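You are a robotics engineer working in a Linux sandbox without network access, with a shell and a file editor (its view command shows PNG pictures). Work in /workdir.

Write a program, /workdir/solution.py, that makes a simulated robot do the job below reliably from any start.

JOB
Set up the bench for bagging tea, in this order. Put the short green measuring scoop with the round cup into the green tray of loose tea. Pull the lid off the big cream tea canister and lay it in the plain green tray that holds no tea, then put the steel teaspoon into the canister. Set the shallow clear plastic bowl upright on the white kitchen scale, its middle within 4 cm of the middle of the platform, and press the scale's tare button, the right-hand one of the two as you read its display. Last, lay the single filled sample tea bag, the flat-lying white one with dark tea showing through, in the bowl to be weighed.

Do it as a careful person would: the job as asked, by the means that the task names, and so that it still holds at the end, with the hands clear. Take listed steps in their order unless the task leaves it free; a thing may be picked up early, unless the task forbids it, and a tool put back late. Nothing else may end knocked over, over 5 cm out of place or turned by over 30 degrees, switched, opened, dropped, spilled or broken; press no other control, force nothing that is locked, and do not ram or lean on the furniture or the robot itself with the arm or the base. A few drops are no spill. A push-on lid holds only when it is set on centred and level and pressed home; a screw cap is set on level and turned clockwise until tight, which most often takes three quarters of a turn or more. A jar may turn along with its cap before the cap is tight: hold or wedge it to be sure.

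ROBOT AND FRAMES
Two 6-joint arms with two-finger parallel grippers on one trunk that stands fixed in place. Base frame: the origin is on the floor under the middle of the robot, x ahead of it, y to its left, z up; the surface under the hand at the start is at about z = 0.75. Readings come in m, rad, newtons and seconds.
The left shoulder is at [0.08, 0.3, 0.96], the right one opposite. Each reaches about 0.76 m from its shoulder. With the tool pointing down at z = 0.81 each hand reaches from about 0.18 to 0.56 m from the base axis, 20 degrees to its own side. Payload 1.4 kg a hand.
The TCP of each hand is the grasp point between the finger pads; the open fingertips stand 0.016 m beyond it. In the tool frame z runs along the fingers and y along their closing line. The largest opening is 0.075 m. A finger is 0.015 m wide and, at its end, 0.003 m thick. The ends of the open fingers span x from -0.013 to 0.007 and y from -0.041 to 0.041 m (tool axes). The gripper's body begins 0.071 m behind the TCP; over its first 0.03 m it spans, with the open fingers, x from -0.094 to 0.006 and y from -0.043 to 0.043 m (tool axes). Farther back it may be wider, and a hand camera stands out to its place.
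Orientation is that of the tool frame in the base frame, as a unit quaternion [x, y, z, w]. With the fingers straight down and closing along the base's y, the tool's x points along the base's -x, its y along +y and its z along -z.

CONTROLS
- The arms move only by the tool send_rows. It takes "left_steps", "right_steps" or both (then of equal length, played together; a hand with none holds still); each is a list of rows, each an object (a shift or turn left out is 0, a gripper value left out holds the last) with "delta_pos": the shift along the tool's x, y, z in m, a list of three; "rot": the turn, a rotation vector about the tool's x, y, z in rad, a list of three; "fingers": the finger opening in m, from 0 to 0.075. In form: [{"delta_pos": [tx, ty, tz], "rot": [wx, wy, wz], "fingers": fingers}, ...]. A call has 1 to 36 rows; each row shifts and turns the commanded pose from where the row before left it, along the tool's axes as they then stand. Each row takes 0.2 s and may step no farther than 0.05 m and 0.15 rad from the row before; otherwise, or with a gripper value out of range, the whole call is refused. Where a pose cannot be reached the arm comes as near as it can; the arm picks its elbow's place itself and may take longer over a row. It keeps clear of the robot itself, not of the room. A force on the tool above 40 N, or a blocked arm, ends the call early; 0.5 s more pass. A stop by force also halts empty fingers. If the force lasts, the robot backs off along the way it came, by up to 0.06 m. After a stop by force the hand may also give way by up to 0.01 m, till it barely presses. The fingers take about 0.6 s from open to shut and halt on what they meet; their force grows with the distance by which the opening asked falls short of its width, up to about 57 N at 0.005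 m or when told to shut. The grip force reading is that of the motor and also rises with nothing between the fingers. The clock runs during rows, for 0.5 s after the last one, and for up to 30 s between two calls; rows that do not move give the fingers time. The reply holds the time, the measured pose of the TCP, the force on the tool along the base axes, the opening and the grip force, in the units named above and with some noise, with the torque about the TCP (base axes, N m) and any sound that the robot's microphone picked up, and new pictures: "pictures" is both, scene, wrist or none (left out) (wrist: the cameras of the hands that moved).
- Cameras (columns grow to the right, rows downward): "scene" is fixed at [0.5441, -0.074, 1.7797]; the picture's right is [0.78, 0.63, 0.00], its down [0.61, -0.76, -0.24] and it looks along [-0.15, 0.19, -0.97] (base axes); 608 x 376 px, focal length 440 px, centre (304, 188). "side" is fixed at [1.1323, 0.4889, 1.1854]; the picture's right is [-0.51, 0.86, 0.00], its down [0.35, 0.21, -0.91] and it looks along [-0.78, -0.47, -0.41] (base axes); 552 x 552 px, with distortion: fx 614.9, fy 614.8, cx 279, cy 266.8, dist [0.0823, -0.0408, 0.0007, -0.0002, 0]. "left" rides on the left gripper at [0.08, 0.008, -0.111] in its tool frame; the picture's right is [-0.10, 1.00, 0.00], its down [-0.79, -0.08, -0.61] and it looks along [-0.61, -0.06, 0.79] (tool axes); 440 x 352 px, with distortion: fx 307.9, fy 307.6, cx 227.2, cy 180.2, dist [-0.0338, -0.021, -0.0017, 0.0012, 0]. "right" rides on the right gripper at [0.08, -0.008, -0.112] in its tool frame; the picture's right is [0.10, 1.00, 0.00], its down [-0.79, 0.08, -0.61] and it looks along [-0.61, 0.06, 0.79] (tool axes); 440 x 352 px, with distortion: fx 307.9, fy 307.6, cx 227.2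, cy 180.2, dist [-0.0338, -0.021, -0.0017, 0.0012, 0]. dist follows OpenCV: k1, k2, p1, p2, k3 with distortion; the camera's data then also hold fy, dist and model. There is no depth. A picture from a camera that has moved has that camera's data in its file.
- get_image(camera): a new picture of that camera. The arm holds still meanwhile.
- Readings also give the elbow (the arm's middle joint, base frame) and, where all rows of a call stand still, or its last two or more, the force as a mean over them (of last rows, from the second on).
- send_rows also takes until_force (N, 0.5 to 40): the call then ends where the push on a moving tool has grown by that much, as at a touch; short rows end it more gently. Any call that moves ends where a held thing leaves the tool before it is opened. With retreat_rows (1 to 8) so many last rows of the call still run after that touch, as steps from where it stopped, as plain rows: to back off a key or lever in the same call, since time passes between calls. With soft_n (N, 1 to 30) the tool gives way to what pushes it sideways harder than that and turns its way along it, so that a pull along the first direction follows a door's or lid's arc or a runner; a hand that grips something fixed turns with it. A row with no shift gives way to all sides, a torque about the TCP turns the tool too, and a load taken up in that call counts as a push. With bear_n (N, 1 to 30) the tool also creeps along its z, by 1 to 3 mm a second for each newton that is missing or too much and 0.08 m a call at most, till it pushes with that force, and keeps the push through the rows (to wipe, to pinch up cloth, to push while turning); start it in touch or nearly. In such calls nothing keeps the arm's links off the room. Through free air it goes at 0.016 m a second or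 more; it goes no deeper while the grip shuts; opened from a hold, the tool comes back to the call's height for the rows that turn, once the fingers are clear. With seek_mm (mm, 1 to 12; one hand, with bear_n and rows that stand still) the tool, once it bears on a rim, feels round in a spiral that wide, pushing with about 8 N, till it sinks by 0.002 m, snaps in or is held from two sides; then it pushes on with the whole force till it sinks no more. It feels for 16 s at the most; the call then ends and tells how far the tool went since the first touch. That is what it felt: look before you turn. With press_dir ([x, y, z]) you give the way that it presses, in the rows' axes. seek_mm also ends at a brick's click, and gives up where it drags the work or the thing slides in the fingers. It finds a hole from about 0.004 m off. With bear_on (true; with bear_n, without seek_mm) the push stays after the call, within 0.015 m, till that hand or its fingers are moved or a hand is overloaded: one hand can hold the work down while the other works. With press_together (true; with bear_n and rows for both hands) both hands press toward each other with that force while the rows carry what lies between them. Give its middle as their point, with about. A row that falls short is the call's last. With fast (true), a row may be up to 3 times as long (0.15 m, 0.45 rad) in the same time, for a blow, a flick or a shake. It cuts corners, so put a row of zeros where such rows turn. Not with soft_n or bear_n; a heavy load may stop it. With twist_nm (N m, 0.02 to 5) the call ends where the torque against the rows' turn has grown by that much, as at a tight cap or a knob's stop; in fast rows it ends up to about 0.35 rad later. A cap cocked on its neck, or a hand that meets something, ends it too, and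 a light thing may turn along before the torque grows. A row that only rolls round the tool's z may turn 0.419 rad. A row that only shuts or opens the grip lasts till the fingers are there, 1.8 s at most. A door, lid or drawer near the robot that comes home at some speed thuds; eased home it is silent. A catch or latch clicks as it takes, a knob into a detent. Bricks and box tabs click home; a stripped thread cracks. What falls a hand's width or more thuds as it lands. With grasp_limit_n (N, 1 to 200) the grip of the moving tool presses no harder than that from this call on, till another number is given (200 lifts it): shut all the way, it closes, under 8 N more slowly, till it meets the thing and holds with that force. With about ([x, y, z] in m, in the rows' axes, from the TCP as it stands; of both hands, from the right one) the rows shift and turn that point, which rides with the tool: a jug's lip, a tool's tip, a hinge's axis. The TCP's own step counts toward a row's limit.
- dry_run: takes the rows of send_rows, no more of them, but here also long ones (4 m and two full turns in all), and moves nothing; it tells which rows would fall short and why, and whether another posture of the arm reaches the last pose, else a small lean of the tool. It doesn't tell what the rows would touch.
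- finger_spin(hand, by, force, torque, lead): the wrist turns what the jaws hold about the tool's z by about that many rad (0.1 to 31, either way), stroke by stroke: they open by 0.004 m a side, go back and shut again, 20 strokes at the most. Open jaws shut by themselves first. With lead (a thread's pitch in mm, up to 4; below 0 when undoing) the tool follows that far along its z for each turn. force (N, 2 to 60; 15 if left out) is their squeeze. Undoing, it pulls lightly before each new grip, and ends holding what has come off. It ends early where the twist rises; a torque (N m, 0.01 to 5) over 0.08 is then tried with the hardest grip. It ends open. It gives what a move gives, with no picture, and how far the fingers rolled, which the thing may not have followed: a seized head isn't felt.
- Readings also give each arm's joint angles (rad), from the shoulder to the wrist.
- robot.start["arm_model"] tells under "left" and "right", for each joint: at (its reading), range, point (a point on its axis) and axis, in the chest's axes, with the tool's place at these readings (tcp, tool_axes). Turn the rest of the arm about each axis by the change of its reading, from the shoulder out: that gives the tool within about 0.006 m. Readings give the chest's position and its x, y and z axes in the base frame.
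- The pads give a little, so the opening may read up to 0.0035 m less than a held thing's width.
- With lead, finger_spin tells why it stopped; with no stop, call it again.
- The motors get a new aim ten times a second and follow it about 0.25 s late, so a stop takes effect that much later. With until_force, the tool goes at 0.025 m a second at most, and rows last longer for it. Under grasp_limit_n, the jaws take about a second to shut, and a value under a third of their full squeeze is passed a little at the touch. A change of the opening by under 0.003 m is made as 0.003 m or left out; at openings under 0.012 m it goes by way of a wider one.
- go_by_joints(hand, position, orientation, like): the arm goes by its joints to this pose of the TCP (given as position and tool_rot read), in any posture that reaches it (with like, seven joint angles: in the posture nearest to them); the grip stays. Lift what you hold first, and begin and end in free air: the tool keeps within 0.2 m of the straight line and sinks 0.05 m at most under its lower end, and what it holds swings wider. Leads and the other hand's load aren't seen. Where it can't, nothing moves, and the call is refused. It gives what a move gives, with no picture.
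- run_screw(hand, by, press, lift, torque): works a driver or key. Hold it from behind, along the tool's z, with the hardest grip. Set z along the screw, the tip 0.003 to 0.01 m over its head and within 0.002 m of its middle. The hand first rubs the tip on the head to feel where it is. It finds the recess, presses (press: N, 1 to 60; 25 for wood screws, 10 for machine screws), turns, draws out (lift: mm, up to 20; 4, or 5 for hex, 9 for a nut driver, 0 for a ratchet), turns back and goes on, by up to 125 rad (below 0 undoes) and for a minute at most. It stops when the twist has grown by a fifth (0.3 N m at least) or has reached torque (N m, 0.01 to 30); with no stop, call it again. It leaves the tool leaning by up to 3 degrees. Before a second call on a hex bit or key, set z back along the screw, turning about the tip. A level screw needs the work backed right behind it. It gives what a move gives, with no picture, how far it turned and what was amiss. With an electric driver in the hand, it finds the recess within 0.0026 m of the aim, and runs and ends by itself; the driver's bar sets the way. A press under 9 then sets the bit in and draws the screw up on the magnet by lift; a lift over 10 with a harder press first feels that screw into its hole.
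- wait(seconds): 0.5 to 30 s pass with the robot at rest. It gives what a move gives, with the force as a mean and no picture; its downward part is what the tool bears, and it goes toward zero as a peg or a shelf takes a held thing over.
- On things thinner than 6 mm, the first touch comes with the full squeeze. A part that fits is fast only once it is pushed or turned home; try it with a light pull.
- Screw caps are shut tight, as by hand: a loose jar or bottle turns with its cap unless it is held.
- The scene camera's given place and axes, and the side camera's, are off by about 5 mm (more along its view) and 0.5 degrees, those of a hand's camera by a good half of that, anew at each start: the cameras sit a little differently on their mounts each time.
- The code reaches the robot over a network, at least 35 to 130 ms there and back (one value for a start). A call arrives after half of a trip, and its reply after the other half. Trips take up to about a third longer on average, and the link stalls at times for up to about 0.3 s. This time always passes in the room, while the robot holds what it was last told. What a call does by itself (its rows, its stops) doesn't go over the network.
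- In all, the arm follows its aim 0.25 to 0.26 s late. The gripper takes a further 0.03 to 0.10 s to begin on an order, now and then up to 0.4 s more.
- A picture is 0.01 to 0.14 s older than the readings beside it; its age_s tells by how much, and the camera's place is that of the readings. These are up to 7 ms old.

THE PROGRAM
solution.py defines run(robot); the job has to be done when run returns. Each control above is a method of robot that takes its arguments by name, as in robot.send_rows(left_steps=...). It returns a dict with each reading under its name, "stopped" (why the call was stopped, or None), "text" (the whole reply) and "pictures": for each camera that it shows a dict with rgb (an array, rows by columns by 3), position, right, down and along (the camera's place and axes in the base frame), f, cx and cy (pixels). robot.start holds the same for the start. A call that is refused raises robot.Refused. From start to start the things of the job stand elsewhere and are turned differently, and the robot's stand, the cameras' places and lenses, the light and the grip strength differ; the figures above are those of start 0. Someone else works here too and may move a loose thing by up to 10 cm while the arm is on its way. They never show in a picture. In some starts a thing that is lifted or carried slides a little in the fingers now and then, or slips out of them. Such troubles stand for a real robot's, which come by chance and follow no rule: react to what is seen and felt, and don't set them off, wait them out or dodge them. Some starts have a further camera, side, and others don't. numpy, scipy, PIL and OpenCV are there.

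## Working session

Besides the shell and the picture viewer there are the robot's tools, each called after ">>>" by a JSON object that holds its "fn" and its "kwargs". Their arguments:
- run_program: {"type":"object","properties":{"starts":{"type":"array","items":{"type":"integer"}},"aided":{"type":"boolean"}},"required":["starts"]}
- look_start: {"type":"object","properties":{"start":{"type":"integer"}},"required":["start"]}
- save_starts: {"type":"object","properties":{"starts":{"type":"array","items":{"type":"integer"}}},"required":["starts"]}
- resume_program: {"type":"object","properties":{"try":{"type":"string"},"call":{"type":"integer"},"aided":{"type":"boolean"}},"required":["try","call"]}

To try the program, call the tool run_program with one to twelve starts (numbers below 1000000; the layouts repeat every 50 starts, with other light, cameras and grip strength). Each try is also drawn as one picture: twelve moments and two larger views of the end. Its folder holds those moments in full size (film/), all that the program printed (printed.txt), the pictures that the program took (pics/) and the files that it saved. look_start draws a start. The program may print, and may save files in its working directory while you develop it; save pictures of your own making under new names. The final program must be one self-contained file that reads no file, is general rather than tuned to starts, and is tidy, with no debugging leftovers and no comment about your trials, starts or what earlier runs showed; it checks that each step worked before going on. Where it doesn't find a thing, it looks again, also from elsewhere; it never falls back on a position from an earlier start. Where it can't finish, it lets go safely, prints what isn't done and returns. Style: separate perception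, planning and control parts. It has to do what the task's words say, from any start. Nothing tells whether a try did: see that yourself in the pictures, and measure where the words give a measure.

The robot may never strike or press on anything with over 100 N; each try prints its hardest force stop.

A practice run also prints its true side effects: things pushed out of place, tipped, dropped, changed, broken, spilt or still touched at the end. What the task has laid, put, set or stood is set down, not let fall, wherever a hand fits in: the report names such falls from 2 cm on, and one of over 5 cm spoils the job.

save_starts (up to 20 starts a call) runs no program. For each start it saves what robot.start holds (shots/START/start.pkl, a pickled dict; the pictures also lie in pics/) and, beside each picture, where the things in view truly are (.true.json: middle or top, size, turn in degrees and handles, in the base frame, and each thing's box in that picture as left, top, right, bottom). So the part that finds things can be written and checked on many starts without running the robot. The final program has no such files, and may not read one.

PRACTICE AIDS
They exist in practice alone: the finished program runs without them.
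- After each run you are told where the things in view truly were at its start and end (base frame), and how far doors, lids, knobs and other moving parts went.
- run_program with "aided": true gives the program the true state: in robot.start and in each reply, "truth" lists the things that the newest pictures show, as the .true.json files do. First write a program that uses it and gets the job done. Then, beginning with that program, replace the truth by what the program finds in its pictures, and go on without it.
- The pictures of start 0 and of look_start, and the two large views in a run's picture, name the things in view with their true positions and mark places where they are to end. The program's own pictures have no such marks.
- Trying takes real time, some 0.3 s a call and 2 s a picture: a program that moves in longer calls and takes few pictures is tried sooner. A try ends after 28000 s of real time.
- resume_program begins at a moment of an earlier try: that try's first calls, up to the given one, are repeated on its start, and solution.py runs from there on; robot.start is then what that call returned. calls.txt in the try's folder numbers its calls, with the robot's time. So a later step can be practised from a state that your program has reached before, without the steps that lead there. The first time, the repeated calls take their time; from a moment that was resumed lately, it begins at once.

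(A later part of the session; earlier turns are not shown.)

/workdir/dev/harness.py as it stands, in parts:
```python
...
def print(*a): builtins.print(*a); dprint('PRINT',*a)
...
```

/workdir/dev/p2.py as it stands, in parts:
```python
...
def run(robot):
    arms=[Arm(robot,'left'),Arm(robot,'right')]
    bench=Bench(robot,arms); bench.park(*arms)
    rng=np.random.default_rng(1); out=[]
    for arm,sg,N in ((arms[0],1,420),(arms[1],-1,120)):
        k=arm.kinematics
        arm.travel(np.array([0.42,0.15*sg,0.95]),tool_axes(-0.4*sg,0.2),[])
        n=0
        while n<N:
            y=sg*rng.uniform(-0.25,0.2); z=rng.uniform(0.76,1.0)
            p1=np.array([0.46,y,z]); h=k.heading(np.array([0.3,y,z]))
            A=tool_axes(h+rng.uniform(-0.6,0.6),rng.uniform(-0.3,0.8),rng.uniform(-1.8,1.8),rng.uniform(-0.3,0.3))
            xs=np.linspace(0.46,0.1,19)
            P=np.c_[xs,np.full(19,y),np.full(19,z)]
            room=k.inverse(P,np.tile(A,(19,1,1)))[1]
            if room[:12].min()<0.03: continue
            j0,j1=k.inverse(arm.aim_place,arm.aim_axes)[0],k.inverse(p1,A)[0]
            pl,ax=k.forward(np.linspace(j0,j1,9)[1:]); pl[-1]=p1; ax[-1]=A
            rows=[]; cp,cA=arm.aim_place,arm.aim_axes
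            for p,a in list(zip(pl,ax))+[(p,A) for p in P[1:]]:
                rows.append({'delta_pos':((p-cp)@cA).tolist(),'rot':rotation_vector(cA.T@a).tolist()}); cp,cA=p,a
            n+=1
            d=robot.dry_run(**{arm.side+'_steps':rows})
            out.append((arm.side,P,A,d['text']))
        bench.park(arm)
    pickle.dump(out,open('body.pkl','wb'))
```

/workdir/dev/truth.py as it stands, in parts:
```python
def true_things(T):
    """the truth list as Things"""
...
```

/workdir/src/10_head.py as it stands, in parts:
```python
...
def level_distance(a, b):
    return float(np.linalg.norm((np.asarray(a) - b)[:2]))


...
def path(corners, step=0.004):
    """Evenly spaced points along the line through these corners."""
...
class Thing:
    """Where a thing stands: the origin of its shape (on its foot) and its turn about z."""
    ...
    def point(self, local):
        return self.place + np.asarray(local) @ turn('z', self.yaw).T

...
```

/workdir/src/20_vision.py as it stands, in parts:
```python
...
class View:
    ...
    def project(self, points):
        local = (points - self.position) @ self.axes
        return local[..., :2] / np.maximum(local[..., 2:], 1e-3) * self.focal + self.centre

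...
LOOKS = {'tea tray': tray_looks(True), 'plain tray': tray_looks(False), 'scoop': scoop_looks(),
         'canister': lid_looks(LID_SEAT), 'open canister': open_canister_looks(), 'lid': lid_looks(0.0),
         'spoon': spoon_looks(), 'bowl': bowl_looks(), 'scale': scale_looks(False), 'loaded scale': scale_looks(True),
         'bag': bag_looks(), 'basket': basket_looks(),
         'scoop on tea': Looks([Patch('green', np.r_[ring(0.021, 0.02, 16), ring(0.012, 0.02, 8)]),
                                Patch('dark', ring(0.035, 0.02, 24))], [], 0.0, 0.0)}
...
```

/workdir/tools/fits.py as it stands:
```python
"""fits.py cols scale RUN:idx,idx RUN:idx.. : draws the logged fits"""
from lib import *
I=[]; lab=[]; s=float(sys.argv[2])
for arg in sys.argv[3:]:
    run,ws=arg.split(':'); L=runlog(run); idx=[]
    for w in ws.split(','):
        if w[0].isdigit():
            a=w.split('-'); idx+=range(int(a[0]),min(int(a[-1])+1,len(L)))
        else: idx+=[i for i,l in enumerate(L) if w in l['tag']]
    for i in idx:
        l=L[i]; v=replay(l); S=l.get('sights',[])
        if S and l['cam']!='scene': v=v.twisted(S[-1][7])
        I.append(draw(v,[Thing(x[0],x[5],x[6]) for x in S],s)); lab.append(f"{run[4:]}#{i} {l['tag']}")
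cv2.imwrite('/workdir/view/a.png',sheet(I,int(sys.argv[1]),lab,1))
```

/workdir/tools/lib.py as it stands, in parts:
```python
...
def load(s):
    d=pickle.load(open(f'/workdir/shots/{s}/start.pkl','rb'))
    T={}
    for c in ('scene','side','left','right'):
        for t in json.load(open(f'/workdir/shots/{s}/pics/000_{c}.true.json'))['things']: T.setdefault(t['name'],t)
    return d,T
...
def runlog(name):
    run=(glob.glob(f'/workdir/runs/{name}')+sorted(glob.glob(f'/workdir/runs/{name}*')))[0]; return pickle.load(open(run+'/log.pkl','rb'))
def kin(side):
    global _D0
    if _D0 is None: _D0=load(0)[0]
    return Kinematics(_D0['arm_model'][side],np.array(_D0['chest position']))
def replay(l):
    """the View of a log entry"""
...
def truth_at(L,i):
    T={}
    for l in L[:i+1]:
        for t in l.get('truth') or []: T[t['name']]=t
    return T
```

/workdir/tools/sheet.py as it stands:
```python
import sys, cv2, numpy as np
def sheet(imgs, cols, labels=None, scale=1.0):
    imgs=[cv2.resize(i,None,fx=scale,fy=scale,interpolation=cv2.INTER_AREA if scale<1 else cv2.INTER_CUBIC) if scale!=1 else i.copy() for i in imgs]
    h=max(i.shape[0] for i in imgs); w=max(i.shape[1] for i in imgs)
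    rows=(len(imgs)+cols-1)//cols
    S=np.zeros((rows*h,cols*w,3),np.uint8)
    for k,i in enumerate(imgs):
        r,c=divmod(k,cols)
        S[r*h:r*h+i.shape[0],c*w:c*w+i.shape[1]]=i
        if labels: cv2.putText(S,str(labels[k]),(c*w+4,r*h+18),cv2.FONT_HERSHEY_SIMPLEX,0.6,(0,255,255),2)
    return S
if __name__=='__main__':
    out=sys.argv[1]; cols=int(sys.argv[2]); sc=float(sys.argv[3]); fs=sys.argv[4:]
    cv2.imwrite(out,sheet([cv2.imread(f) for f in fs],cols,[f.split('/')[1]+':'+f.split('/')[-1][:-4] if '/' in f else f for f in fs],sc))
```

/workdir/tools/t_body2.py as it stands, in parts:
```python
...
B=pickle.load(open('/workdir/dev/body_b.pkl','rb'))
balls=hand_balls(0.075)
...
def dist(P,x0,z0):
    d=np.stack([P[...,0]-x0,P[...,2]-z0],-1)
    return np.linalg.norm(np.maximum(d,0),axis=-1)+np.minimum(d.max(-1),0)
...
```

View /workdir/view/a.png

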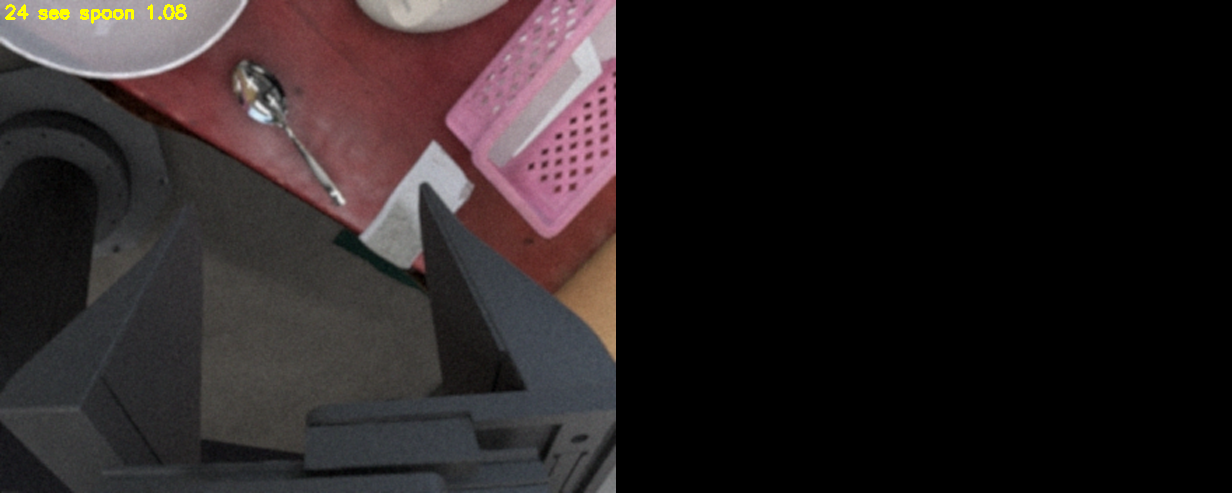

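```bash
cd /workdir && python3 tools/fits.py 2 1.4 010_start1:25 010_start7:21 010_start9:27 010_start4:21
```

```text
(no output)
```

View /workdir/view/a.png

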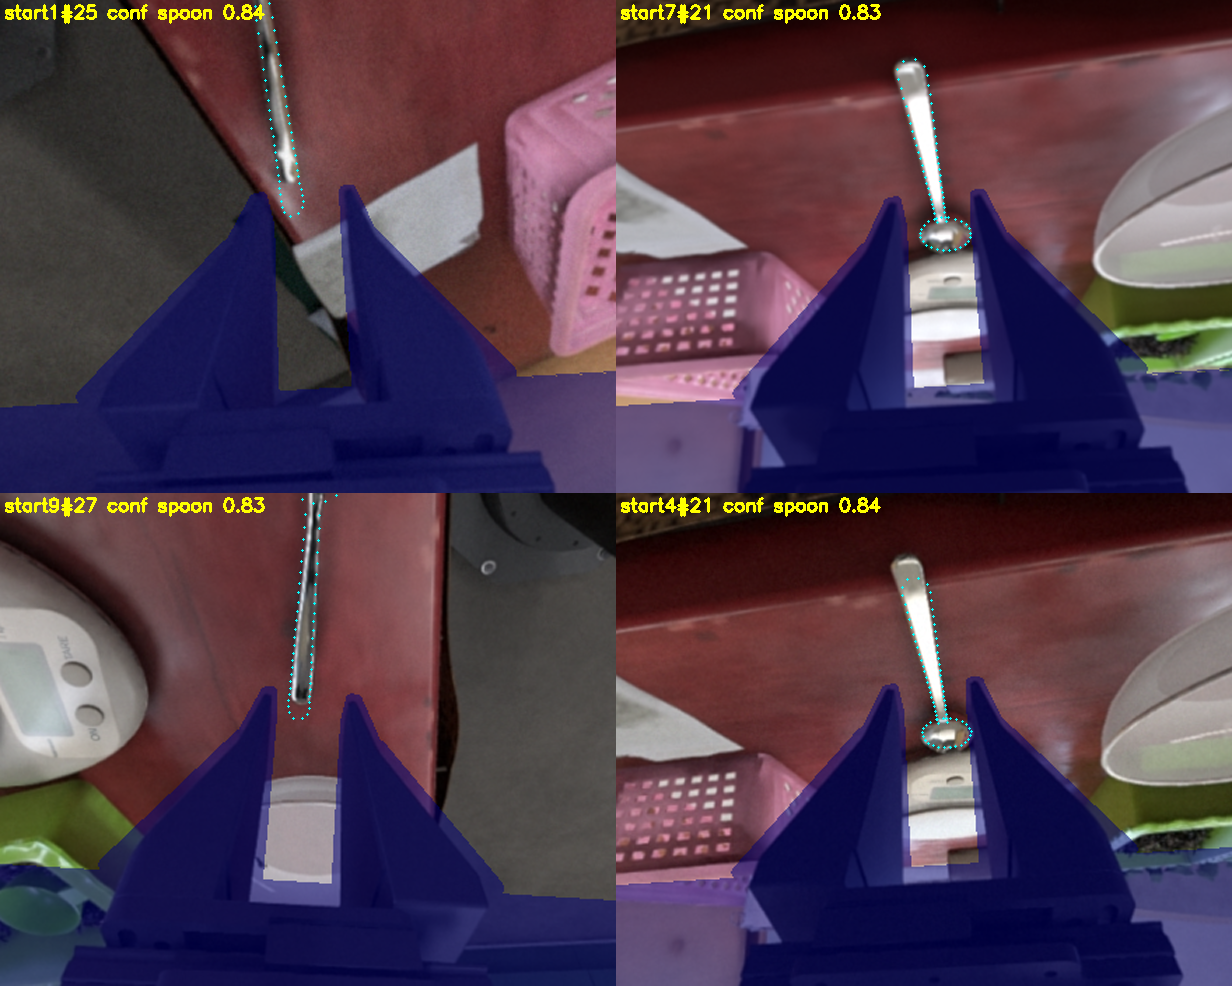

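```bash
cd /workdir && for s in 2 4 6 7 8 9; do echo "== $s"; grep -E "MOVED|STOPPED|PRINT|JUDGE|Traceback|Error| [lr] .*FAIL|SOUND" runs/010_start$s/out.txt | grep -v "MOVED sample tea bag.*tilt" | cut -c1-150; done
```

```text
== 2
[48|56s]    JUDGE scoop 0.853 [-52  -1  18]
[62|70s] SOUND heard: pop
[85|88s] MOVED spare tray [691 236 754] -> [690 232 761] tilt None hands [646 205 826] [ 239 -342 1001]
[90|92s] MOVED spare tray [690 232 761] -> [691 228 754] tilt None hands [643 214 821] [ 239 -342 1001]
[95|100s]    JUDGE lid 0.890 [-35  16  25]
[184|195s]    JUDGE bowl 0.021 [11 17 31]
[203|213s] SOUND heard: click
[246|258s]    JUDGE bag 0.655 413
[247|260s] PRINT The bench is set up.
== 4
[48|53s] MOVED tea tray [652  20 780] -> [648  25 780] tilt 0 hands [575  30 807] [ 241 -342  998]
[52|60s]    JUDGE scoop 0.961 [-60   3  18]
[72|79s] SOUND heard: pop
[86|90s] MOVED spare tray [641 186 754] -> [644 180 754] tilt None hands [637 173 838] [ 241 -342  998]
[98|104s]    JUDGE lid 0.805 [16 14 25]
[158|171s] MOVED teaspoon [385 141 825] -> [386 145 820] tilt 62 hands [209 506 971] [359 -46 814]
[188|204s]    JUDGE bowl 0.023 [12 20 34]
[205|219s] SOUND heard: click
[216|235s] PRINT Trouble: the left hand finds no way to take the bag.
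[226|253s]    see#45 l bag q0.40 FAIL [ 435 -313  752] yaw-174 err [ 45 -13   2] 6 tw [0.  0.1 0. ]
[226|253s] PRINT Trouble: the bag is not where it was.
[272|302s]    JUDGE bag 0.687 413
[273|304s] PRINT The bench is set up.
== 6
[52|58s]    JUDGE scoop 0.866 [-52  -3  18]
[67|72s] SOUND heard: pop
[98|104s] MOVED measuring scoop [582  67 784] -> [586  61 782] tilt 21 hands [612  84 823] [ 241 -339 1002]
[104|113s]    JUDGE lid 0.913 [-20  -3  25]
[197|216s]    JUDGE bowl 0.020 [ 6 20 30]
[220|236s] SOUND heard: click
[246|262s] STOPPED stopped in row 3 (right hand): the held thing left the tool; the commanded pose is now the measured one
[267|283s]    JUDGE bag 0.667 413
[268|285s] PRINT The bench is set up.
== 7
[47|56s]    JUDGE scoop 0.916 [-50   4  18]
[61|70s] SOUND heard: pop
[84|94s]    JUDGE lid 0.829 [ 8 -2 25]
[174|190s]    JUDGE bowl 0.019 [ 4 19 26]
[200|216s] PRINT Trouble: the tare button did not click.
[218|235s] SOUND heard: click
[265|284s]    JUDGE bag 0.648 413
[266|286s] PRINT The bench is set up.
== 8
[49|56s]    JUDGE scoop 0.939 [-56  -4  18]
[63|69s] SOUND heard: pop
[91|98s] MOVED measuring scoop [582  65 782] -> [585  60 780] tilt 18 hands [607  78 820] [ 239 -339 1001]
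[100|109s]    JUDGE lid 0.913 [-28  -3  25]
[186|208s]    JUDGE bowl 0.024 [11 21 30]
[202|222s] SOUND heard: click
[248|266s]    JUDGE bag 0.664 413
[249|268s] PRINT The bench is set up.
== 9
[12|20s] MOVED measuring scoop [635 228 767] -> [690 240 767] tilt 0 hands [614 238 830] [ 242 -340 1001]
[13|22s] MOVED measuring scoop [690 240 767] -> [697 241 767] tilt 0 hands [617 235 827] [ 242 -340 1001]
[14|23s]    conf#5 l scoop q0.33 FAIL [637 243 751] yaw-123 err [-65  -8  -3] -3 tw [-0. -0.  0.]
[56|64s]    JUDGE scoop 0.930 [-48   2  18]
[72|79s] SOUND heard: pop
[92|100s] MOVED spare tray [641 236 754] -> [642 235 760] tilt None hands [568 156 877] [ 240 -340 1000]
[95|103s] MOVED spare tray [642 235 760] -> [642 236 754] tilt None hands [578 156 866] [ 240 -340 1000]
[101|109s] MOVED measuring scoop [581  71 781] -> [580  43 780] tilt 7 hands [547 166 828] [ 240 -340 1000]
[101|109s] MOVED tea tray [652  70 780] -> [650  50 780] tilt 0 hands [547 166 828] [ 240 -340 1000]
[101|109s] MOVED spare tray [642 236 754] -> [625 205 754] tilt None hands [547 166 828] [ 240 -340 1000]
[106|118s]    JUDGE lid 0.839 [ 43 -18  25]
[189|210s]    JUDGE bowl 0.019 [17  8 31]
[214|232s] SOUND heard: click
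[239|256s] STOPPED stopped in row 3 (right hand): the held thing left the tool; the commanded pose is now the measured one
[260|277s]    JUDGE bag 0.660 413
[261|279s] PRINT The bench is set up.
```

```bash
cd /workdir && sed -n '/heard: pop/,/JUDGE lid/p' runs/010_start9/out.txt | cut -c1-220; echo; sed -n '/heard: pop/,/JUDGE lid/p' runs/010_start2/out.txt | cut -c1-220; echo; grep -B3 -A6 "finds no way" runs/010_start4/out.txt | cut -c1-200; for s in 6 7 8; do grep -A14 -m1 "hold tare" runs/010_start$s/out.txt | cut -c1-190; done
```

```text
[72|79s] SOUND heard: pop
[73|80s]   lifted canister err [0 0 0] deg [0. 0. 0.] lead [ 5 -1  9] f [ 5.1  0.7 -1.9] open 20.3 57.5 T[416 220 884] yaw-90 tilt1 z[862 907]
[74|80s]    see#16 S plain tray q0.86 [633 244 745] yaw3 err [-9  8 -5] 0
[74|80s] release canister left -0.03 [622 229 820] pit33 lat19 roll-22 rm0.57
[78|85s]   over canister err [ 0  1 74] deg [-0.8  0.1  0.2] lead [ 0 -1 -4] f [-7.8  2.3  0.4] open 20.2 57.1 T[625 240 872] yaw-101 tilt29 z[817 927]
[79|85s]    see#18 S plain tray q0.68 [636 203 745] yaw4 err [ -6 -33  -5] 1
[79|85s] release canister left -0.07 [624 206 820] pit31 lat2 roll54 rm0.60
[83|91s]   over canister err [-2  1 62] deg [ 0.6  1.5 -0.2] lead [ 2 -1  8] f [ 9.8 -2.6  1.4] open 19.8 56.7 T[626 201 862] yaw-35 tilt30 z[801 924]
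[84|91s]    see#20 S plain tray q0.54 [572 143 746] yaw93 err [-70 -93  -4] -90
[84|91s] release canister left -0.10 [555 165 819] pit28 lat-34 roll-92 rm0.41
[89|99s]   over canister err [-2  5 69] deg [0.6 0.7 0.8] lead [ 2 -5  1] f [1.5 0.4 1.7] open 19.8 56.8 T[560 168 869] yaw-177 tilt29 z[819 920]
[90|99s]    see#22 S plain tray q0.33 FAIL [697 274 746] yaw94 err [55 38 -4] -89
[92|100s] MOVED spare tray [641 236 754] -> [642 235 760] tilt None hands [568 156 877] [ 240 -340 1000]
[95|103s] MOVED spare tray [642 235 760] -> [642 236 754] tilt None hands [578 156 866] [ 240 -340 1000]
[100|109s]     steps z/press/f 46/0/7 44/2/9 44/5/8 43/8/11
[100|109s]   down canister err [20 -8 44] deg [-2.7 -9.2 -0.9] lead [-47  13 -55] f [4.6 0.2 7.3] open 18.2 56.5 T[582 154 842] yaw-178 tilt11 z[809 875]
[101|109s] MOVED measuring scoop [581  71 781] -> [580  43 780] tilt 7 hands [547 166 828] [ 240 -340 1000]
[101|109s] MOVED tea tray [652  70 780] -> [650  50 780] tilt 0 hands [547 166 828] [ 240 -340 1000]
[101|109s] MOVED spare tray [642 236 754] -> [625 205 754] tilt None hands [547 166 828] [ 240 -340 1000]
[103|113s]   left canister err [-5  2 71] deg [ 0.2 -2.2  0.1] lead [ 0 -2  8] f [ 4.6  0.3 -0.2] open 46.2 0.0 T[563 176 806] yaw-166 tilt35 z[749 863]
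[106|118s]    JUDGE lid 0.839 [ 43 -18  25]

[62|70s] SOUND heard: pop
[62|70s]   shut canister err [ 1 -1 -1] deg [-0.2 -0.  -0.1] lead [-1  1 -5] f [-1.4  0.   1.9] open 20.0 51.7 T[444 212 857] yaw-80 tilt0 z[835 880]
[66|73s]   lifted canister err [0 0 0] deg [0. 0. 0.] lead [ 8 -1  9] f [ 2.6 -1.1 -2.2] open 20.0 52.0 T[442 212 888] yaw-80 tilt1 z[865 910]
[67|73s]    see#14 S plain tray q0.93 [680 232 743] yaw3 err [-11  -4  -7] 0
[67|73s] release canister left -0.21 [640 244 818] pit37 lat-7 roll40 rm0.59
[71|78s]   over canister err [-1  0 75] deg [ 0.4  0.1 -0. ] lead [ 1  0 -5] f [ 0.9 -0.4  0.6] open 20.0 51.8 T[640 236 879] yaw-37 tilt29 z[818 940]
[72|78s]    see#16 S plain tray q0.61 [683 193 744] yaw4 err [ -8 -43  -6] 1
[72|78s] release canister left -0.17 [643 204 818] pit38 lat-4 roll44 rm0.55
[76|82s]   over canister err [-1  1 72] deg [-0.1  0.4 -0.4] lead [ 1 -1 -2] f [ 2.  -1.4  1.3] open 20.0 51.9 T[643 197 875] yaw-37 tilt30 z[814 937]
[77|82s]    see#18 S plain tray q0.37 FAIL [745 264 745] yaw94 err [54 28 -5] -89
[85|88s] MOVED spare tray [691 236 754] -> [690 232 761] tilt None hands [646 205 826] [ 239 -342 1001]
[89|92s]     steps z/press/f 17/0/1 14/0/1 11/1/1 7/2/1 7/5/2 7/9/2
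[89|92s]   down canister err [ 3 10  5] deg [-0.4 -1.9  1. ] lead [-7  0 -5] f [ 5.4 -0.7  0.4] open 20.0 52.3 T[648 207 809] yaw-36 tilt31 z[746 872]
[90|92s] MOVED spare tray [690 232 761] -> [691 228 754] tilt None hands [643 214 821] [ 239 -342 1001]
[92|96s]   left canister err [ 1  9 60] deg [-0.3 -0.6  0.9] lead [ 3  0 14] f [-2.2  0.2 -2.7] open 46.0 0.0 T[648 209 805] yaw-35 tilt32 z[740 870]
[95|100s]    JUDGE lid 0.890 [-35  16  25]

[212|227s]    see#39 r bowl q1.06 [ 593 -145  783] yaw0 err [0 0 1]  tw [ 0.  -0.2 -0. ]
[213|227s]    see#40 S bag q0.68 [ 547 -315  750] yaw174 err [157 -15   0] -6
[216|235s]    see#41 l bag q0.76 [ 551 -347  751] yaw-8 err [161 -47   1] -8 tw [ 0.1  0.1 -0. ]
[216|235s] PRINT Trouble: the left hand finds no way to take the bag.
[220|242s]    see#42 S bowl q0.88 [ 603 -141  784] yaw-0 err [10  4  2] 
[222|245s]    see#43 r bowl q1.06 [ 593 -143  783] yaw0 err [0 2 1]  tw [-0.  -0.1 -0.1]
[223|245s]    see#44 S bag q0.85 [ 546 -315  751] yaw-4 err [156 -15   1] -4
[226|253s]    see#45 l bag q0.40 FAIL [ 435 -313  752] yaw-174 err [ 45 -13   2] 6 tw [0.  0.1 0. ]
[226|253s] PRINT Trouble: the bag is not where it was.
[230|260s]    see#46 S bowl q0.88 [ 603 -141  784] yaw-0 err [10  4  2] 
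[200|218s] hold tare right -0.35 [485 -99 790] pit10 lat1 roll-41 rm0.72
[203|223s]    conf#40 r loaded scale q0.98 [ 579 -112  751] yaw-14 err [0 2 1] 0 tw [0.1 0.  0.1]
[208|227s]    conf#41 r loaded scale q0.96 [ 580 -113  752] yaw-15 err [1 1 2] 0 tw [0.1 0.  0.1]
[219|235s]     steps z/press/f 26/0/2 19/-3/2 17/-1/1 11/-2/1 7/-3/0 4/-2/2 1/-1/2 1/0/1
[219|235s]   touch tare err [ 1  1 -1] deg [ 0.7 -1.  -0.1] lead [-3 -3 -7] f [2.4 1.9 3.2] open 0.0 41.2 T[ 489 -101  772] yaw0 tilt0 z
[220|236s] SOUND heard: click
[220|236s]   press tare err [ 1  1 -2] deg [ 0.7 -1.  -0.1] lead [ -2  -3 -10] f [0.9 0.9 3.4] open 0.0 41.6 T[ 489 -101  772] yaw0 tilt0 z
[221|237s]   pressed tare err [ 1  1 -2] deg [ 0.7 -1.  -0.1] lead [ -2  -3 -13] f [-0.9  0.1  4.9] open 0.0 41.0 T[ 489 -101  772] yaw0 tilt0 z
[223|239s]    see#42 S bowl q0.44 FAIL [580 -98 779] yaw-0 err [-9  1 -3] 
[226|244s]    see#43 r bowl q1.06 [ 590 -100  780] yaw0 err [ 1 -1 -2]  tw [ 0.1 -0.1 -0. ]
[227|244s]    see#44 S bag q0.88 [ 382 -249  750] yaw2 err [-8  1  0] 2
[229|247s]    see#45 r bag q1.20 [ 387 -250  749] yaw1 err [-3  0 -1] 1 tw [ 0.  -0.1  0.1]
[229|247s] hold bag right -0.51 [ 362 -251  764] pit30 lat5 roll9 rm0.50
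[232|250s]    conf#46 r bag q0.97 [ 390 -248  747] yaw1 err [ 0  2 -3] 1 tw [-0.  -0.  -0.1]
[243|259s]     steps z/press/f 17/0/3 13/0/2 7/-1/2 5/0/2 2/0/7 2/4/14 1/8/18 1/11/25
[177|194s] hold tare right -0.38 [ 485 -109  785] pit45 lat0 roll0 rm1.03
[180|197s]    conf#36 r loaded scale q0.72 [ 587 -116  741] yaw-13 err [ 8 -2 -9] 2 tw [ 0.5 -0.  -0.3]
[183|200s]    conf#37 r loaded scale q0.78 [ 590 -113  738] yaw-13 err [ 11   1 -12] 2 tw [ 0.  -0.1 -0.1]
[192|208s]     steps z/press/f 17/0/2 14/0/2 10/0/2 6/0/2 4/2/4 2/4/4 1/6/4
[192|208s]   touch tare err [4 2 2] deg [ 0.8 -2.   0.1] lead [-6 -4 -7] f [ 1.6 -0.2  0.4] open 0.0 43.9 T[ 489 -101  772] yaw0 tilt0 z
[193|209s]   press tare err [4 2 2] deg [ 0.8 -1.9  0.1] lead [ -6  -4 -11] f [ 0.6 -1.1  3.6] open 0.0 43.8 T[ 489 -101  772] yaw0 tilt0 z
[194|209s]   press tare err [4 2 2] deg [ 0.8 -2.   0.1] lead [ -6  -4 -15] f [-1.5 -1.7  5.9] open 0.0 43.9 T[ 489 -101  772] yaw0 tilt0 z
[195|210s]   press tare err [5 2 2] deg [ 0.9 -2.3  0. ] lead [ -7  -4 -19] f [-2.9 -1.3  7.7] open 0.0 44.1 T[ 489 -101  772] yaw0 tilt0 z
[196|211s]   press tare err [6 3 2] deg [ 1.1 -2.8  0.1] lead [ -9  -5 -22] f [-4.1 -3.1  8.6] open 0.0 43.7 T[ 489 -101  772] yaw0 tilt0 z
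[197|212s]   press tare err [8 4 1] deg [ 1.5 -3.2  0.1] lead [-11  -6 -26] f [-6.9 -2.8 10.2] open 0.0 43.6 T[ 489 -101  772] yaw0 tilt0 z
[198|213s]   press tare err [10  5  1] deg [ 1.7 -4.   0.1] lead [-13  -7 -30] f [-8.3 -4.8 12.5] open 0.0 43.9 T[ 489 -101  772] yaw0 tilt0 z
[199|213s]   pressed tare err [13  6  1] deg [ 2.1 -4.5  0.1] lead [-15  -8 -33] f [-8.3 -5.1 13.7] open 0.0 43.9 T[ 490 -101  772] yaw0 tilt0 z
[200|216s] PRINT Trouble: the tare button did not click.
[204|221s]    see#38 S loaded scale q0.83 [ 590 -112  738] yaw-14 err [ 12   2 -12] 1
[206|224s]    see#39 r loaded scale q1.15 [ 585 -117  744] yaw-14 err [ 7 -3 -6] 0 tw [-0.2  0.2 -0. ]
[189|211s] hold tare right -0.30 [ 481 -101  790] pit30 lat-0 roll-0 rm1.22
[192|214s]    conf#40 r loaded scale q0.91 [ 577 -113  753] yaw-16 err [-2  1  3] -1 tw [ 0.1  0.1 -0. ]
[195|216s]    conf#41 r loaded scale q0.77 [ 576 -112  753] yaw-16 err [-3  2  3] -2 tw [0.2 0.1 0. ]
[202|222s] SOUND heard: click
[202|222s]     steps z/press/f 19/0/2 14/-1/2 10/0/3 5/-2/2 1/-1/2 1/0/2
[202|222s]   touch tare err [1 0 0] deg [ 0.4 -0.9  0.3] lead [-4 -2 -9] f [0.7 0.2 2.9] open 0.0 44.2 T[ 490 -101  771] yaw0 tilt0 z
[203|223s]   pressed tare err [1 0 0] deg [ 0.4 -1.   0.4] lead [ -3  -2 -12] f [-0.1 -1.5  4.5] open 0.0 43.8 T[ 490 -101  771] yaw0 tilt0 z
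[205|225s]    see#42 S bowl q0.85 [ 582 -110  780] yaw0 err [-10 -10  -2] 
[208|229s]    see#43 r bowl q1.07 [ 592 -100  780] yaw0 err [ 0  0 -2]  tw [ 0.1 -0.4 -0. ]
[209|229s]    see#44 S bag q0.80 [ 378 -258  750] yaw-1 err [-12  -8   0] -1
[211|232s]    see#45 r bag q1.20 [ 387 -253  749] yaw-1 err [-3 -3 -1] -1 tw [-0. -0. -0.]
[211|232s] hold bag right -0.50 [ 363 -252  765] pit25 lat5 roll10 rm0.57
[215|235s]    conf#46 r bag q0.92 [ 388 -249  751] yaw-1 err [-2  1  1] -1 tw [-0.1 -0.  -0.1]
[226|244s]     steps z/press/f 15/0/2 11/0/4 7/0/2 4/0/2 1/2/6 1/5/12 1/9/17 0/13/22
[226|244s]   at bag err [0 1 2] deg [ 0.1 -0.4 -0.2] lead [-3 -2 -6] f [-1.1 -0.8  6.7] open 74.8 0.0 T[ 390 -250  757] yaw-90 tilt93 z[746 768]
```

```bash
cd /workdir && head -10 runs/010_start4/out.txt | cut -c1-120; grep -B3 -m1 "hold tare" runs/010_start7/out.txt | cut -c1-150; python3 tools/fits.py 2 1.05 010_start4:0,40 010_start9:18,20 010_start7:35,37
```

```text
[5|6s]    see#0 S tea tray q0.90 [660  24 749] yaw2 err [ 8  4 -1] 0
[5|6s]    see#0 S plain tray q0.82 [648 190 749] yaw4 err [ 7  4 -1] 1
[5|6s]    see#0 S scoop q0.88 [649 193 755] yaw-123 err [7 5 1] 0
[5|6s]    see#0 S canister q0.99 [403 177 749] yaw-0 err [ 5  2 -1] 
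[5|6s]    see#0 S spoon q0.82 [ 407 -148  750] yaw-0 err [7 2 0] -0
[5|6s]    see#0 S bowl q1.00 [429   2 752] yaw-0 err [9 2 2] 
[5|6s]    see#0 S scale q0.89 [ 589 -161  750] yaw-15 err [10  3  0] 0
[5|6s]    see#0 S bag q0.93 [ 396 -298  750] yaw0 err [6 2 0] 0
[5|6s]    see#0 S basket q0.72 [ 608 -308  751] yaw179 err [11  4  1] -0
[6|6s]    see#1 S tea tray q0.90 [660  24 749] yaw2 err [ 8  4 -1] -0
[174|190s]    JUDGE bowl 0.019 [ 4 19 26]
[175|190s]    see#34 S loaded scale q0.72 [ 590 -109  748] yaw-14 err [11  5 -2] 1
[177|194s]    see#35 r loaded scale q1.14 [ 583 -116  747] yaw-13 err [ 4 -2 -3] 2 tw [ 0.   0.1 -0.1]
[177|194s] hold tare right -0.38 [ 485 -109  785] pit45 lat0 roll0 rm1.03
```

View /workdir/view/a.png

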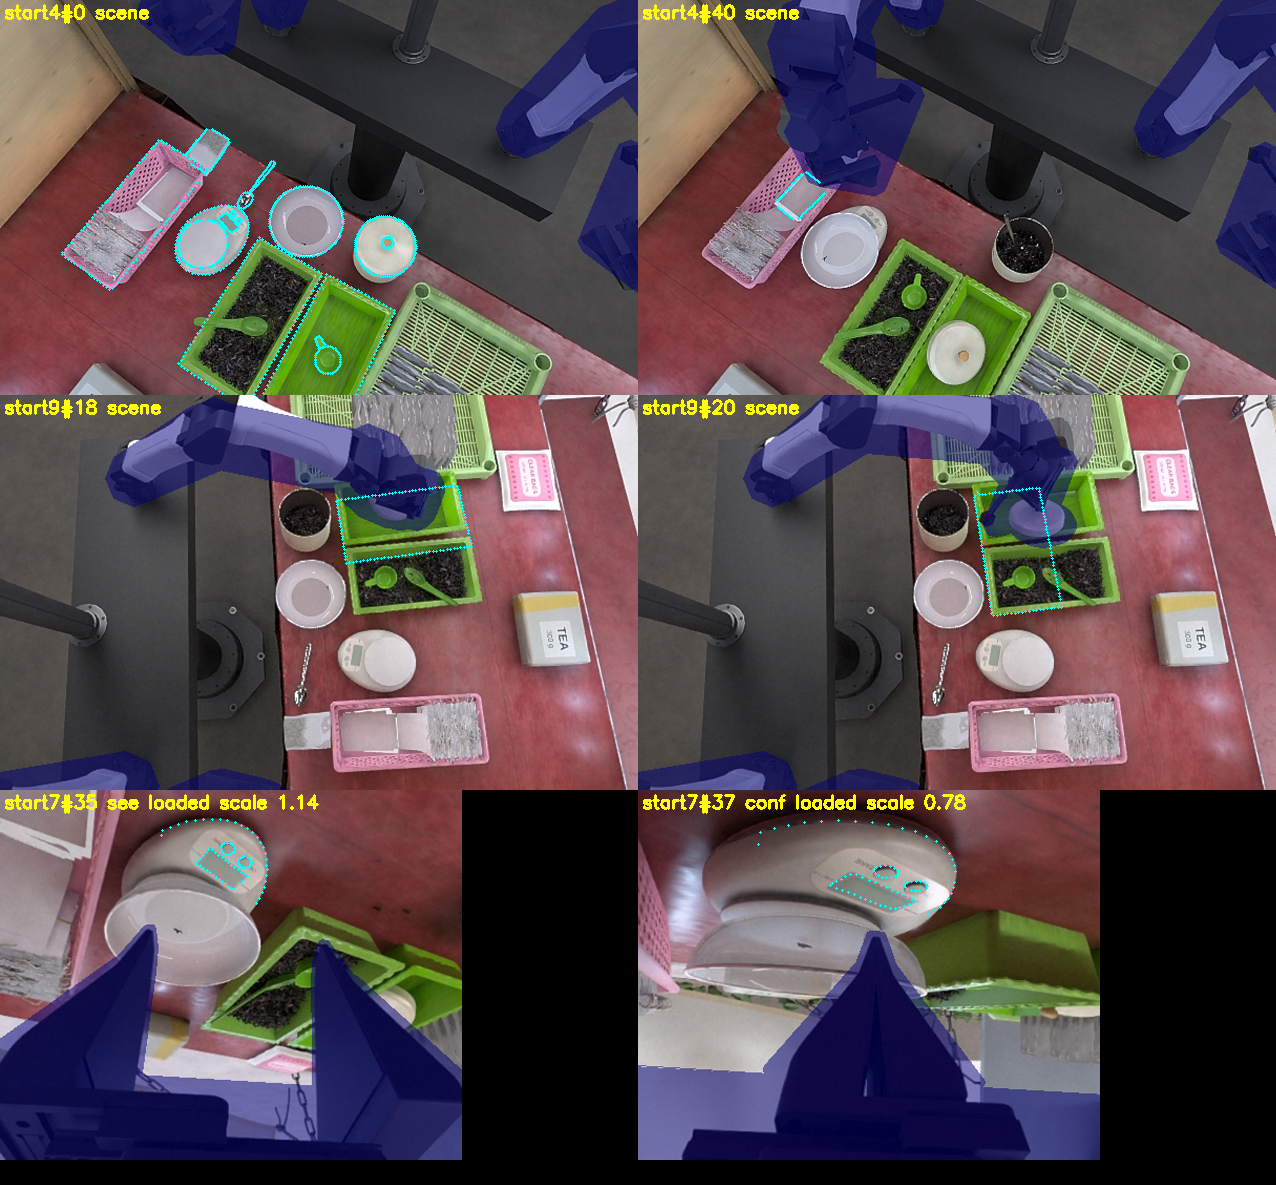

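```bash
cd /workdir && sed -n '/heard: pop/,/JUDGE lid/p' runs/010_start6/out.txt | cut -c1-200 | grep -v "over\|lifted"; cat > tools/t_ncc.py <<'EOF'
from lib import *
def detail(v):
    g=np.log(v.rgb.astype(np.float32)+12)
    return cv2.GaussianBlur(g,(0,0),1.0)-cv2.GaussianBlur(g,(0,0),3.0)
def alike(a,b,thing):
    pts=thing.point(np.concatenate([o.points for o in LOOKS[thing.kind].outlines]))
    band=np.zeros(a.clear.shape,np.uint8)
    o=LOOKS[thing.kind].outlines
    for ol in o:
        px=a.project(thing.point(ol.points))
        if ol.solid: px=cv2.convexHull(px.astype(np.float32))[:,0]
        cv2.polylines(band,[np.round(px).astype(np.int32)],True,1,7)
    m=(band>0)&(cv2.erode(np.minimum(a.clear,b.clear),np.ones((5,5)))>0.5)
    share=m.sum()/max(band.sum(),1)
    if m.sum()<20: return 1,share
    x,y=a.d[m].ravel(),b.d[m].ravel()
    return x@y/np.sqrt((x@x)*(y@y)),share
R={}
for run in sorted(glob.glob('/workdir/runs/010*')+glob.glob('/workdir/runs/009*')):
    L=pickle.load(open(run+'/log.pkl','rb')); ref=replay(L[0]); ref.d=detail(ref); W0=true_things(truth_at(L,0))
    seen={s[0]:Thing(s[0],s[5],s[6]) for s in L[0]['sights']}
    for i,l in enumerate(L):
        if l['cam']!='scene' or i==0: continue
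        v=replay(l); v.d=detail(v); T={t['name']:t for t in l['truth']}; W=true_things(truth_at(L,i))
        for k,t in seen.items():
            if k in W and k in W0:
                n,s=alike(ref,v,t); d=level_distance(W[k].place,W0[k].place)
                if k=='canister' and level_distance(W['lid'].place,W['canister'].place)>0.01: continue
                if k=='canister' and W['lid'].place[2]>0.84: continue
                if k=='scale' and W['bowl'].place[2]>0.76: continue
                if abs(W[k].place[2]-W0[k].place[2])>0.01: continue
                R.setdefault(k,[]).append((d,n,s,run[-10:],i))
for k,r in R.items():
    for lo,hi in((0,.002),(.002,.005),(.005,.012),(.012,1)):
        a=[x for x in r if lo<=x[0]<hi and x[2]>0.15]
        if a:
            n=np.array([x[1] for x in a]); w=a[n.argmin() if lo==0 else n.argmax()]
            print(k,lo,len(a),np.percentile(n,[0,5,50,95,100]).round(2),w[3:],'share %.2f'%w[2])
EOF
cd tools && python3 t_ncc.py
```

```text
[67|72s] SOUND heard: pop
[67|72s]   shut canister err [ 1 -1 -1] deg [ 0.1 -0.3 -0.1] lead [-1  3 -2] f [ 0.5 -0.3  1.8] open 20.4 55.3 T[400 211 857] yaw99 tilt0 z[835 879]
[71|75s]    see#14 S plain tray q0.86 [632 235 739] yaw3 err [ -9  -1 -11] 0
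[71|75s] release canister left -0.08 [638 248 813] pit38 lat-8 roll38 rm0.61
[76|80s]    see#16 S plain tray q0.52 [573 135 740] yaw94 err [ -68 -101  -10] -89
[76|80s] release canister left -0.15 [572 190 812] pit34 lat-35 roll-83 rm0.56
[82|88s]    see#18 S plain tray q0.71 [645  69 738] yaw2 err [   4 -167  -12] -1
[82|88s] release canister left -0.17 [606  81 813] pit38 lat3 roll52 rm0.64
[88|96s]    see#20 S plain tray q0.46 FAIL [703 188 740] yaw94 err [ 62 -48 -10] -89
[98|104s] MOVED measuring scoop [582  67 784] -> [586  61 782] tilt 21 hands [612  84 823] [ 241 -339 1002]
[98|105s]     steps z/press/f 18/0/1 17/3/2 15/4/2 12/6/1
[98|105s]   down canister err [6 3 9] deg [-1.  -1.2  0.4] lead [-3  5 -1] f [10.4 -4.3 -0.4] open 20.4 55.4 T[615  72 808] yaw142 tilt31 z[746 871]
[101|109s]   left canister err [ 8  1 70] deg [-0.9 -1.1  0.3] lead [ 1  0 14] f [-2.2  1.5 -2.2] open 46.4 0.1 T[618  68 807] yaw139 tilt25 z[751 862]
[104|113s]    JUDGE lid 0.913 [-20  -3  25]
tea tray 0 101 [0.88 0.92 0.98 1.   1.  ] ('010_start7', 10) share 0.77
tea tray 0.002 18 [0.36 0.36 0.42 0.5  0.5 ] ('010_start3', 44) share 1.00
tea tray 0.005 23 [0.4  0.4  0.43 0.61 0.62] ('010_start3', 10) share 0.80
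tea tray 0.012 15 [-0.15 -0.15  0.02  0.16  0.16] ('010_start9', 24) share 1.00
plain tray 0 108 [0.49 0.76 0.98 1.   1.  ] ('010_start3', 16) share 0.47
plain tray 0.005 30 [0.1  0.11 0.28 0.37 0.37] ('010_start4', 24) share 1.00
plain tray 0.012 18 [0.07 0.09 0.12 0.13 0.14] ('010_start9', 24) share 1.00
scoop 0 14 [0.89 0.94 0.99 1.   1.  ] ('010_start1', 3) share 0.81
scoop 0.012 76 [-0.12 -0.08  0.07  0.43  0.49] ('010_start1', 26) share 1.00
spoon 0 85 [0.96 0.98 1.   1.   1.  ] ('010_start3', 35) share 0.55
spoon 0.012 46 [-0.07  0.03  0.33  0.48  0.54] ('010_start2', 32) share 0.70
basket 0 131 [0.82 0.93 1.   1.   1.  ] ('010_start8', 49) share 0.21
basket 0.002 4 [0.99 0.99 0.99 1.   1.  ] ('010_start2', 20) share 1.00
basket 0.005 9 [1. 1. 1. 1. 1.] ('010_start4', 14) share 1.00
basket 0.012 13 [0.27 0.28 0.99 1.   1.  ] ('010_start9', 30) share 1.00
canister 0 30 [0.92 0.94 0.99 1.   1.  ] ('010_start9', 10) share 0.31
bowl 0 103 [0.87 0.94 0.99 1.   1.  ] ('010_start9', 28) share 0.48
scale 0 109 [0.73 0.88 1.   1.   1.  ] ('010_start1', 40) share 1.00
bag 0 122 [0.93 0.99 1.   1.   1.  ] ('010_start7', 22) share 0.72
bag 0.005 4 [0.49 0.49 0.55 0.59 0.59] ('010_start1', 31) share 1.00
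```

```bash
cd /workdir && cat >> tools/t_body2.py <<'EOF'
print('----')
P=np.array([pts(b) for b in B]); base=np.array([kin(b[0]).base for b in B]); print(base[0])
rad=np.r_[0.04,0.045,0.035,-1,-1,balls[:,3]]
def three(v):
    r=np.linalg.norm((P-base[:,None])[...,:2],axis=-1)
    d=np.stack([r-v[4],P[...,2]-v[5]],-1); c=np.linalg.norm(np.maximum(d,0),axis=-1)+np.minimum(d.max(-1),0); c[:,:5]=9
    return np.minimum(np.minimum(dist(P,*v[:2]),dist(P,*v[2:4])),c)-rad
for v in ([0.172,0.88,0.11,0.98,0.09,1.04],[0.175,0.885,0.11,0.98,0.10,1.05],[0.175,0.885,0.12,0.98,0.11,1.05]):
    e=three(np.array(v)).min(1); print(v,np.percentile(e,[0,10,50,90,95,98,100]))
for i in np.argsort(e)[-8:]: print(e[i].round(3),B[i][0],B[i][1],B[i][3])
EOF
cd tools && python3 t_body2.py | sed -n '/^----$/,$p'; cat t_plan.py | head -40
```

```text
----
[0.06  0.3   0.919]
[0.172, 0.88, 0.11, 0.98, 0.09, 1.04] [-0.098 -0.051 -0.019 -0.004 -0.002 -0.     0.002]
[0.175, 0.885, 0.11, 0.98, 0.1, 1.05] [-0.098 -0.051 -0.021 -0.007 -0.006 -0.003 -0.001]
[0.175, 0.885, 0.12, 0.98, 0.11, 1.05] [-0.101 -0.059 -0.024 -0.008 -0.006 -0.004 -0.001]
-0.003 left [ 0.265 -0.016  0.776] [ 1.112  0.714  1.711  0.715  1.62  -0.95 ]
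-0.003 left [ 0.266 -0.039  0.781] [ 1.115  0.717  1.666  0.705  1.565 -0.997]
-0.003 left [0.27  0.104 0.811] [ 0.964  0.347  2.169  0.637  1.699 -1.132]
-0.003 left [ 0.284 -0.09   0.806] [ 1.189  0.647  1.74   0.418  1.722 -1.022]
-0.003 left [0.283 0.017 0.824] [ 1.193  0.411  2.141  0.296  2.021 -0.875]
-0.002 right [ 0.27  -0.09   0.785] [ 0.98   0.372  2.264  0.392  1.69  -1.034]
-0.002 left [ 0.282 -0.011  0.78 ] [ 1.157  0.699  1.777  0.627  1.828 -1.011]
-0.001 right [ 0.273 -0.141  0.789] [ 0.789  0.114  2.607  0.108  1.56  -1.181]
from lib import *
def desc(k,p,A):
    q=k.inverse(p,A)[0]; return 'pit%3.0f lat%3.0f roll%4.0f rm%.2f'%(np.degrees(np.pi-q[1:4].sum()),np.degrees(q[4]-np.pi/2),np.degrees(q[5]),k.room(p,A))
def world(s):
    d,T=load(s); W=true_things(T); W['clutter']=Thing('clutter',W['plain tray'].point([0.03,0.0765+0.025+0.15,0]),W['plain tray'].yaw)
    return W,{a:Kinematics(d['arm_model'][a],np.array(d['chest position'])) for a in('left','right')}
def one(s,which):
    W,K=world(s)
    for kind in('scoop','lid','spoon','bowl','tare','bag'):
        if kind=='lid': W['canister']=Thing('open canister',W['canister'].place); W['lid'].place[2]=0.836
        if kind=='tare': W['bowl']=Thing('bowl',W['scale'].point([0.01,0,0.032]))
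        obs=[t for n,t in W.items() if n!=kind and (n!='lid' or kind!='scoop') and not(kind=='tare' and n=='scale')]; t0=time.time()
        if kind in which:
          if kind=='tare':
            v,a,h=max(((lambda r:(r[0],a,r[1]))(plan_press(k,W['scale'],obs)) for a,k in K.items()),key=lambda r:r[0]); p,A=h.pose(W['scale'])
            print(s,kind,a[0],'%.2f'%v,desc(K[a],p,A),'cl%.0f'%(1000*clearance(K[a],p,A,0,obs)))
          else:
            rests={'scoop':lambda:scoop_rests(W['tea tray'],np.array([1,1,1,.5,.5,.5])),'lid':lambda:lid_rests(W['plain tray']),'spoon':lambda:spoon_rests(W['canister']),'bowl':lambda:bowl_rests(W['scale']),'bag':lambda:bag_rests(W['bowl'])}[kind]()
            v,a,h=max(((lambda r:(r[0],a,r[1]))(plan_hold(k,W[kind],rests,obs)) for a,k in K.items()),key=lambda r:r[0])
            if h is None: print(s,kind,'NONE',W[kind]); continue
            H=HANDLING[kind]; p,A=h.pose(W[kind]); v2,p2,A2=plan_release(K[a],H,h,rests,obs)
            print(s,kind,a[0],'%.2f'%v,'y%4.0f'%np.degrees(W[kind].yaw),desc(K[a],p,A),'cl%.0f'%(1000*clearance(K[a],p,A,H.opening,obs)),'|',desc(K[a],p2,A2),'cl%.0f'%(1000*clearance(K[a],p2,A2,H.opening,obs)),'tilt%.0f'%np.degrees(np.arccos(min(1,(A2@h.thing_axes)[2,2]))),'%.1fs'%(time.time()-t0))
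        if kind in('scoop','lid','spoon'): del W[kind]
if __name__=='__main__':
    for s in eval(sys.argv[1]): one(s,sys.argv[2].split(','))
```

```bash
cd /workdir/tools && python3 - <<'EOF'
from lib import *
S=sorted(int(os.path.basename(d)) for d in glob.glob('/workdir/shots/*') if os.path.basename(d).isdigit()); print(S)
I=[];lab=[]
for s in S[:30]:
    d,T=load(s); I.append(d['pictures']['scene']['rgb'][:,:,::-1].copy()); lab.append(str(s))
cv2.imwrite('/workdir/view/a.png',sheet(I,6,lab,0.36))
EOF
```

```text
[0, 1, 2, 3, 4, 5, 6, 7, 8, 9, 10, 11, 12, 13, 14, 15, 16, 17, 18, 19, 20, 21, 22, 23, 24, 25, 26, 27, 28, 29, 30, 31, 32, 33, 34, 35, 36, 37, 38, 39]
```

View /workdir/view/a.png

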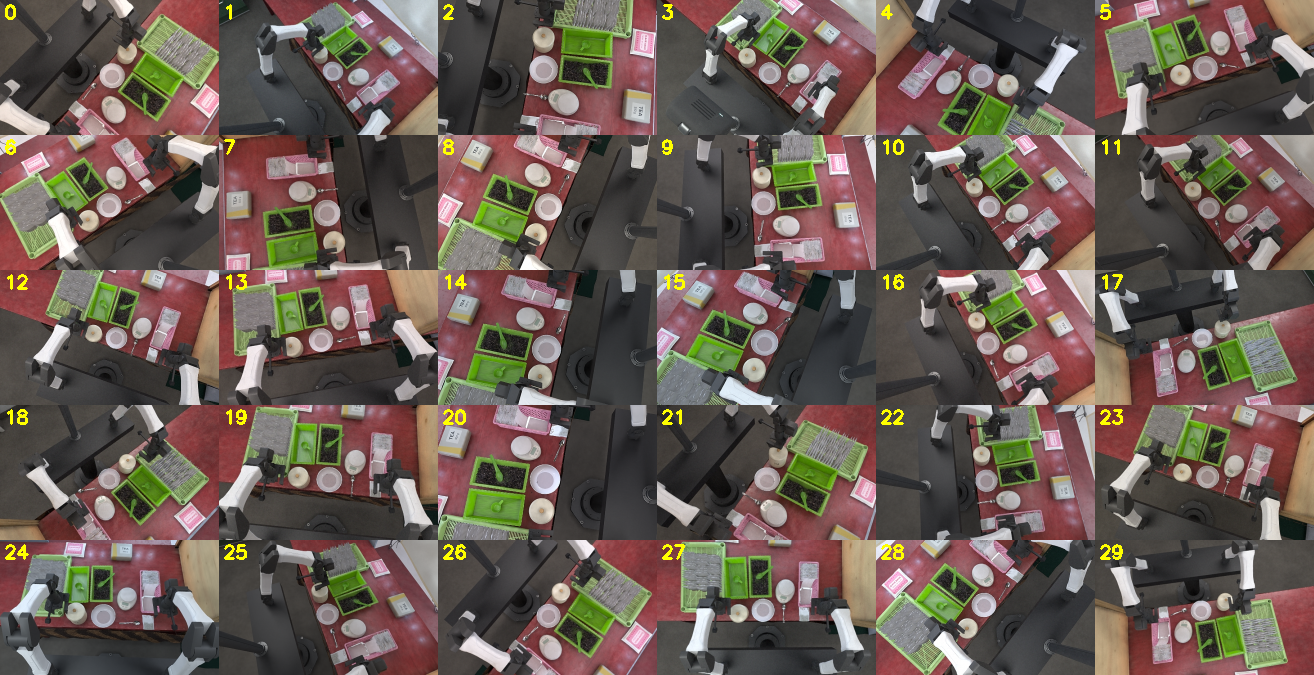

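```bash
cd /workdir && sed -i 's/(arms\[0\],1,420),(arms\[1\],-1,120)/(arms[0],1,130),(arms[1],-1,40)/' dev/p2.py && cat src/10_head.py src/20_vision.py src/30_kin.py src/35_plan.py src/40_control.py src/45_bench.py dev/p2.py > solution.py; python3 -m py_compile solution.py
```

```text
(no output)
```

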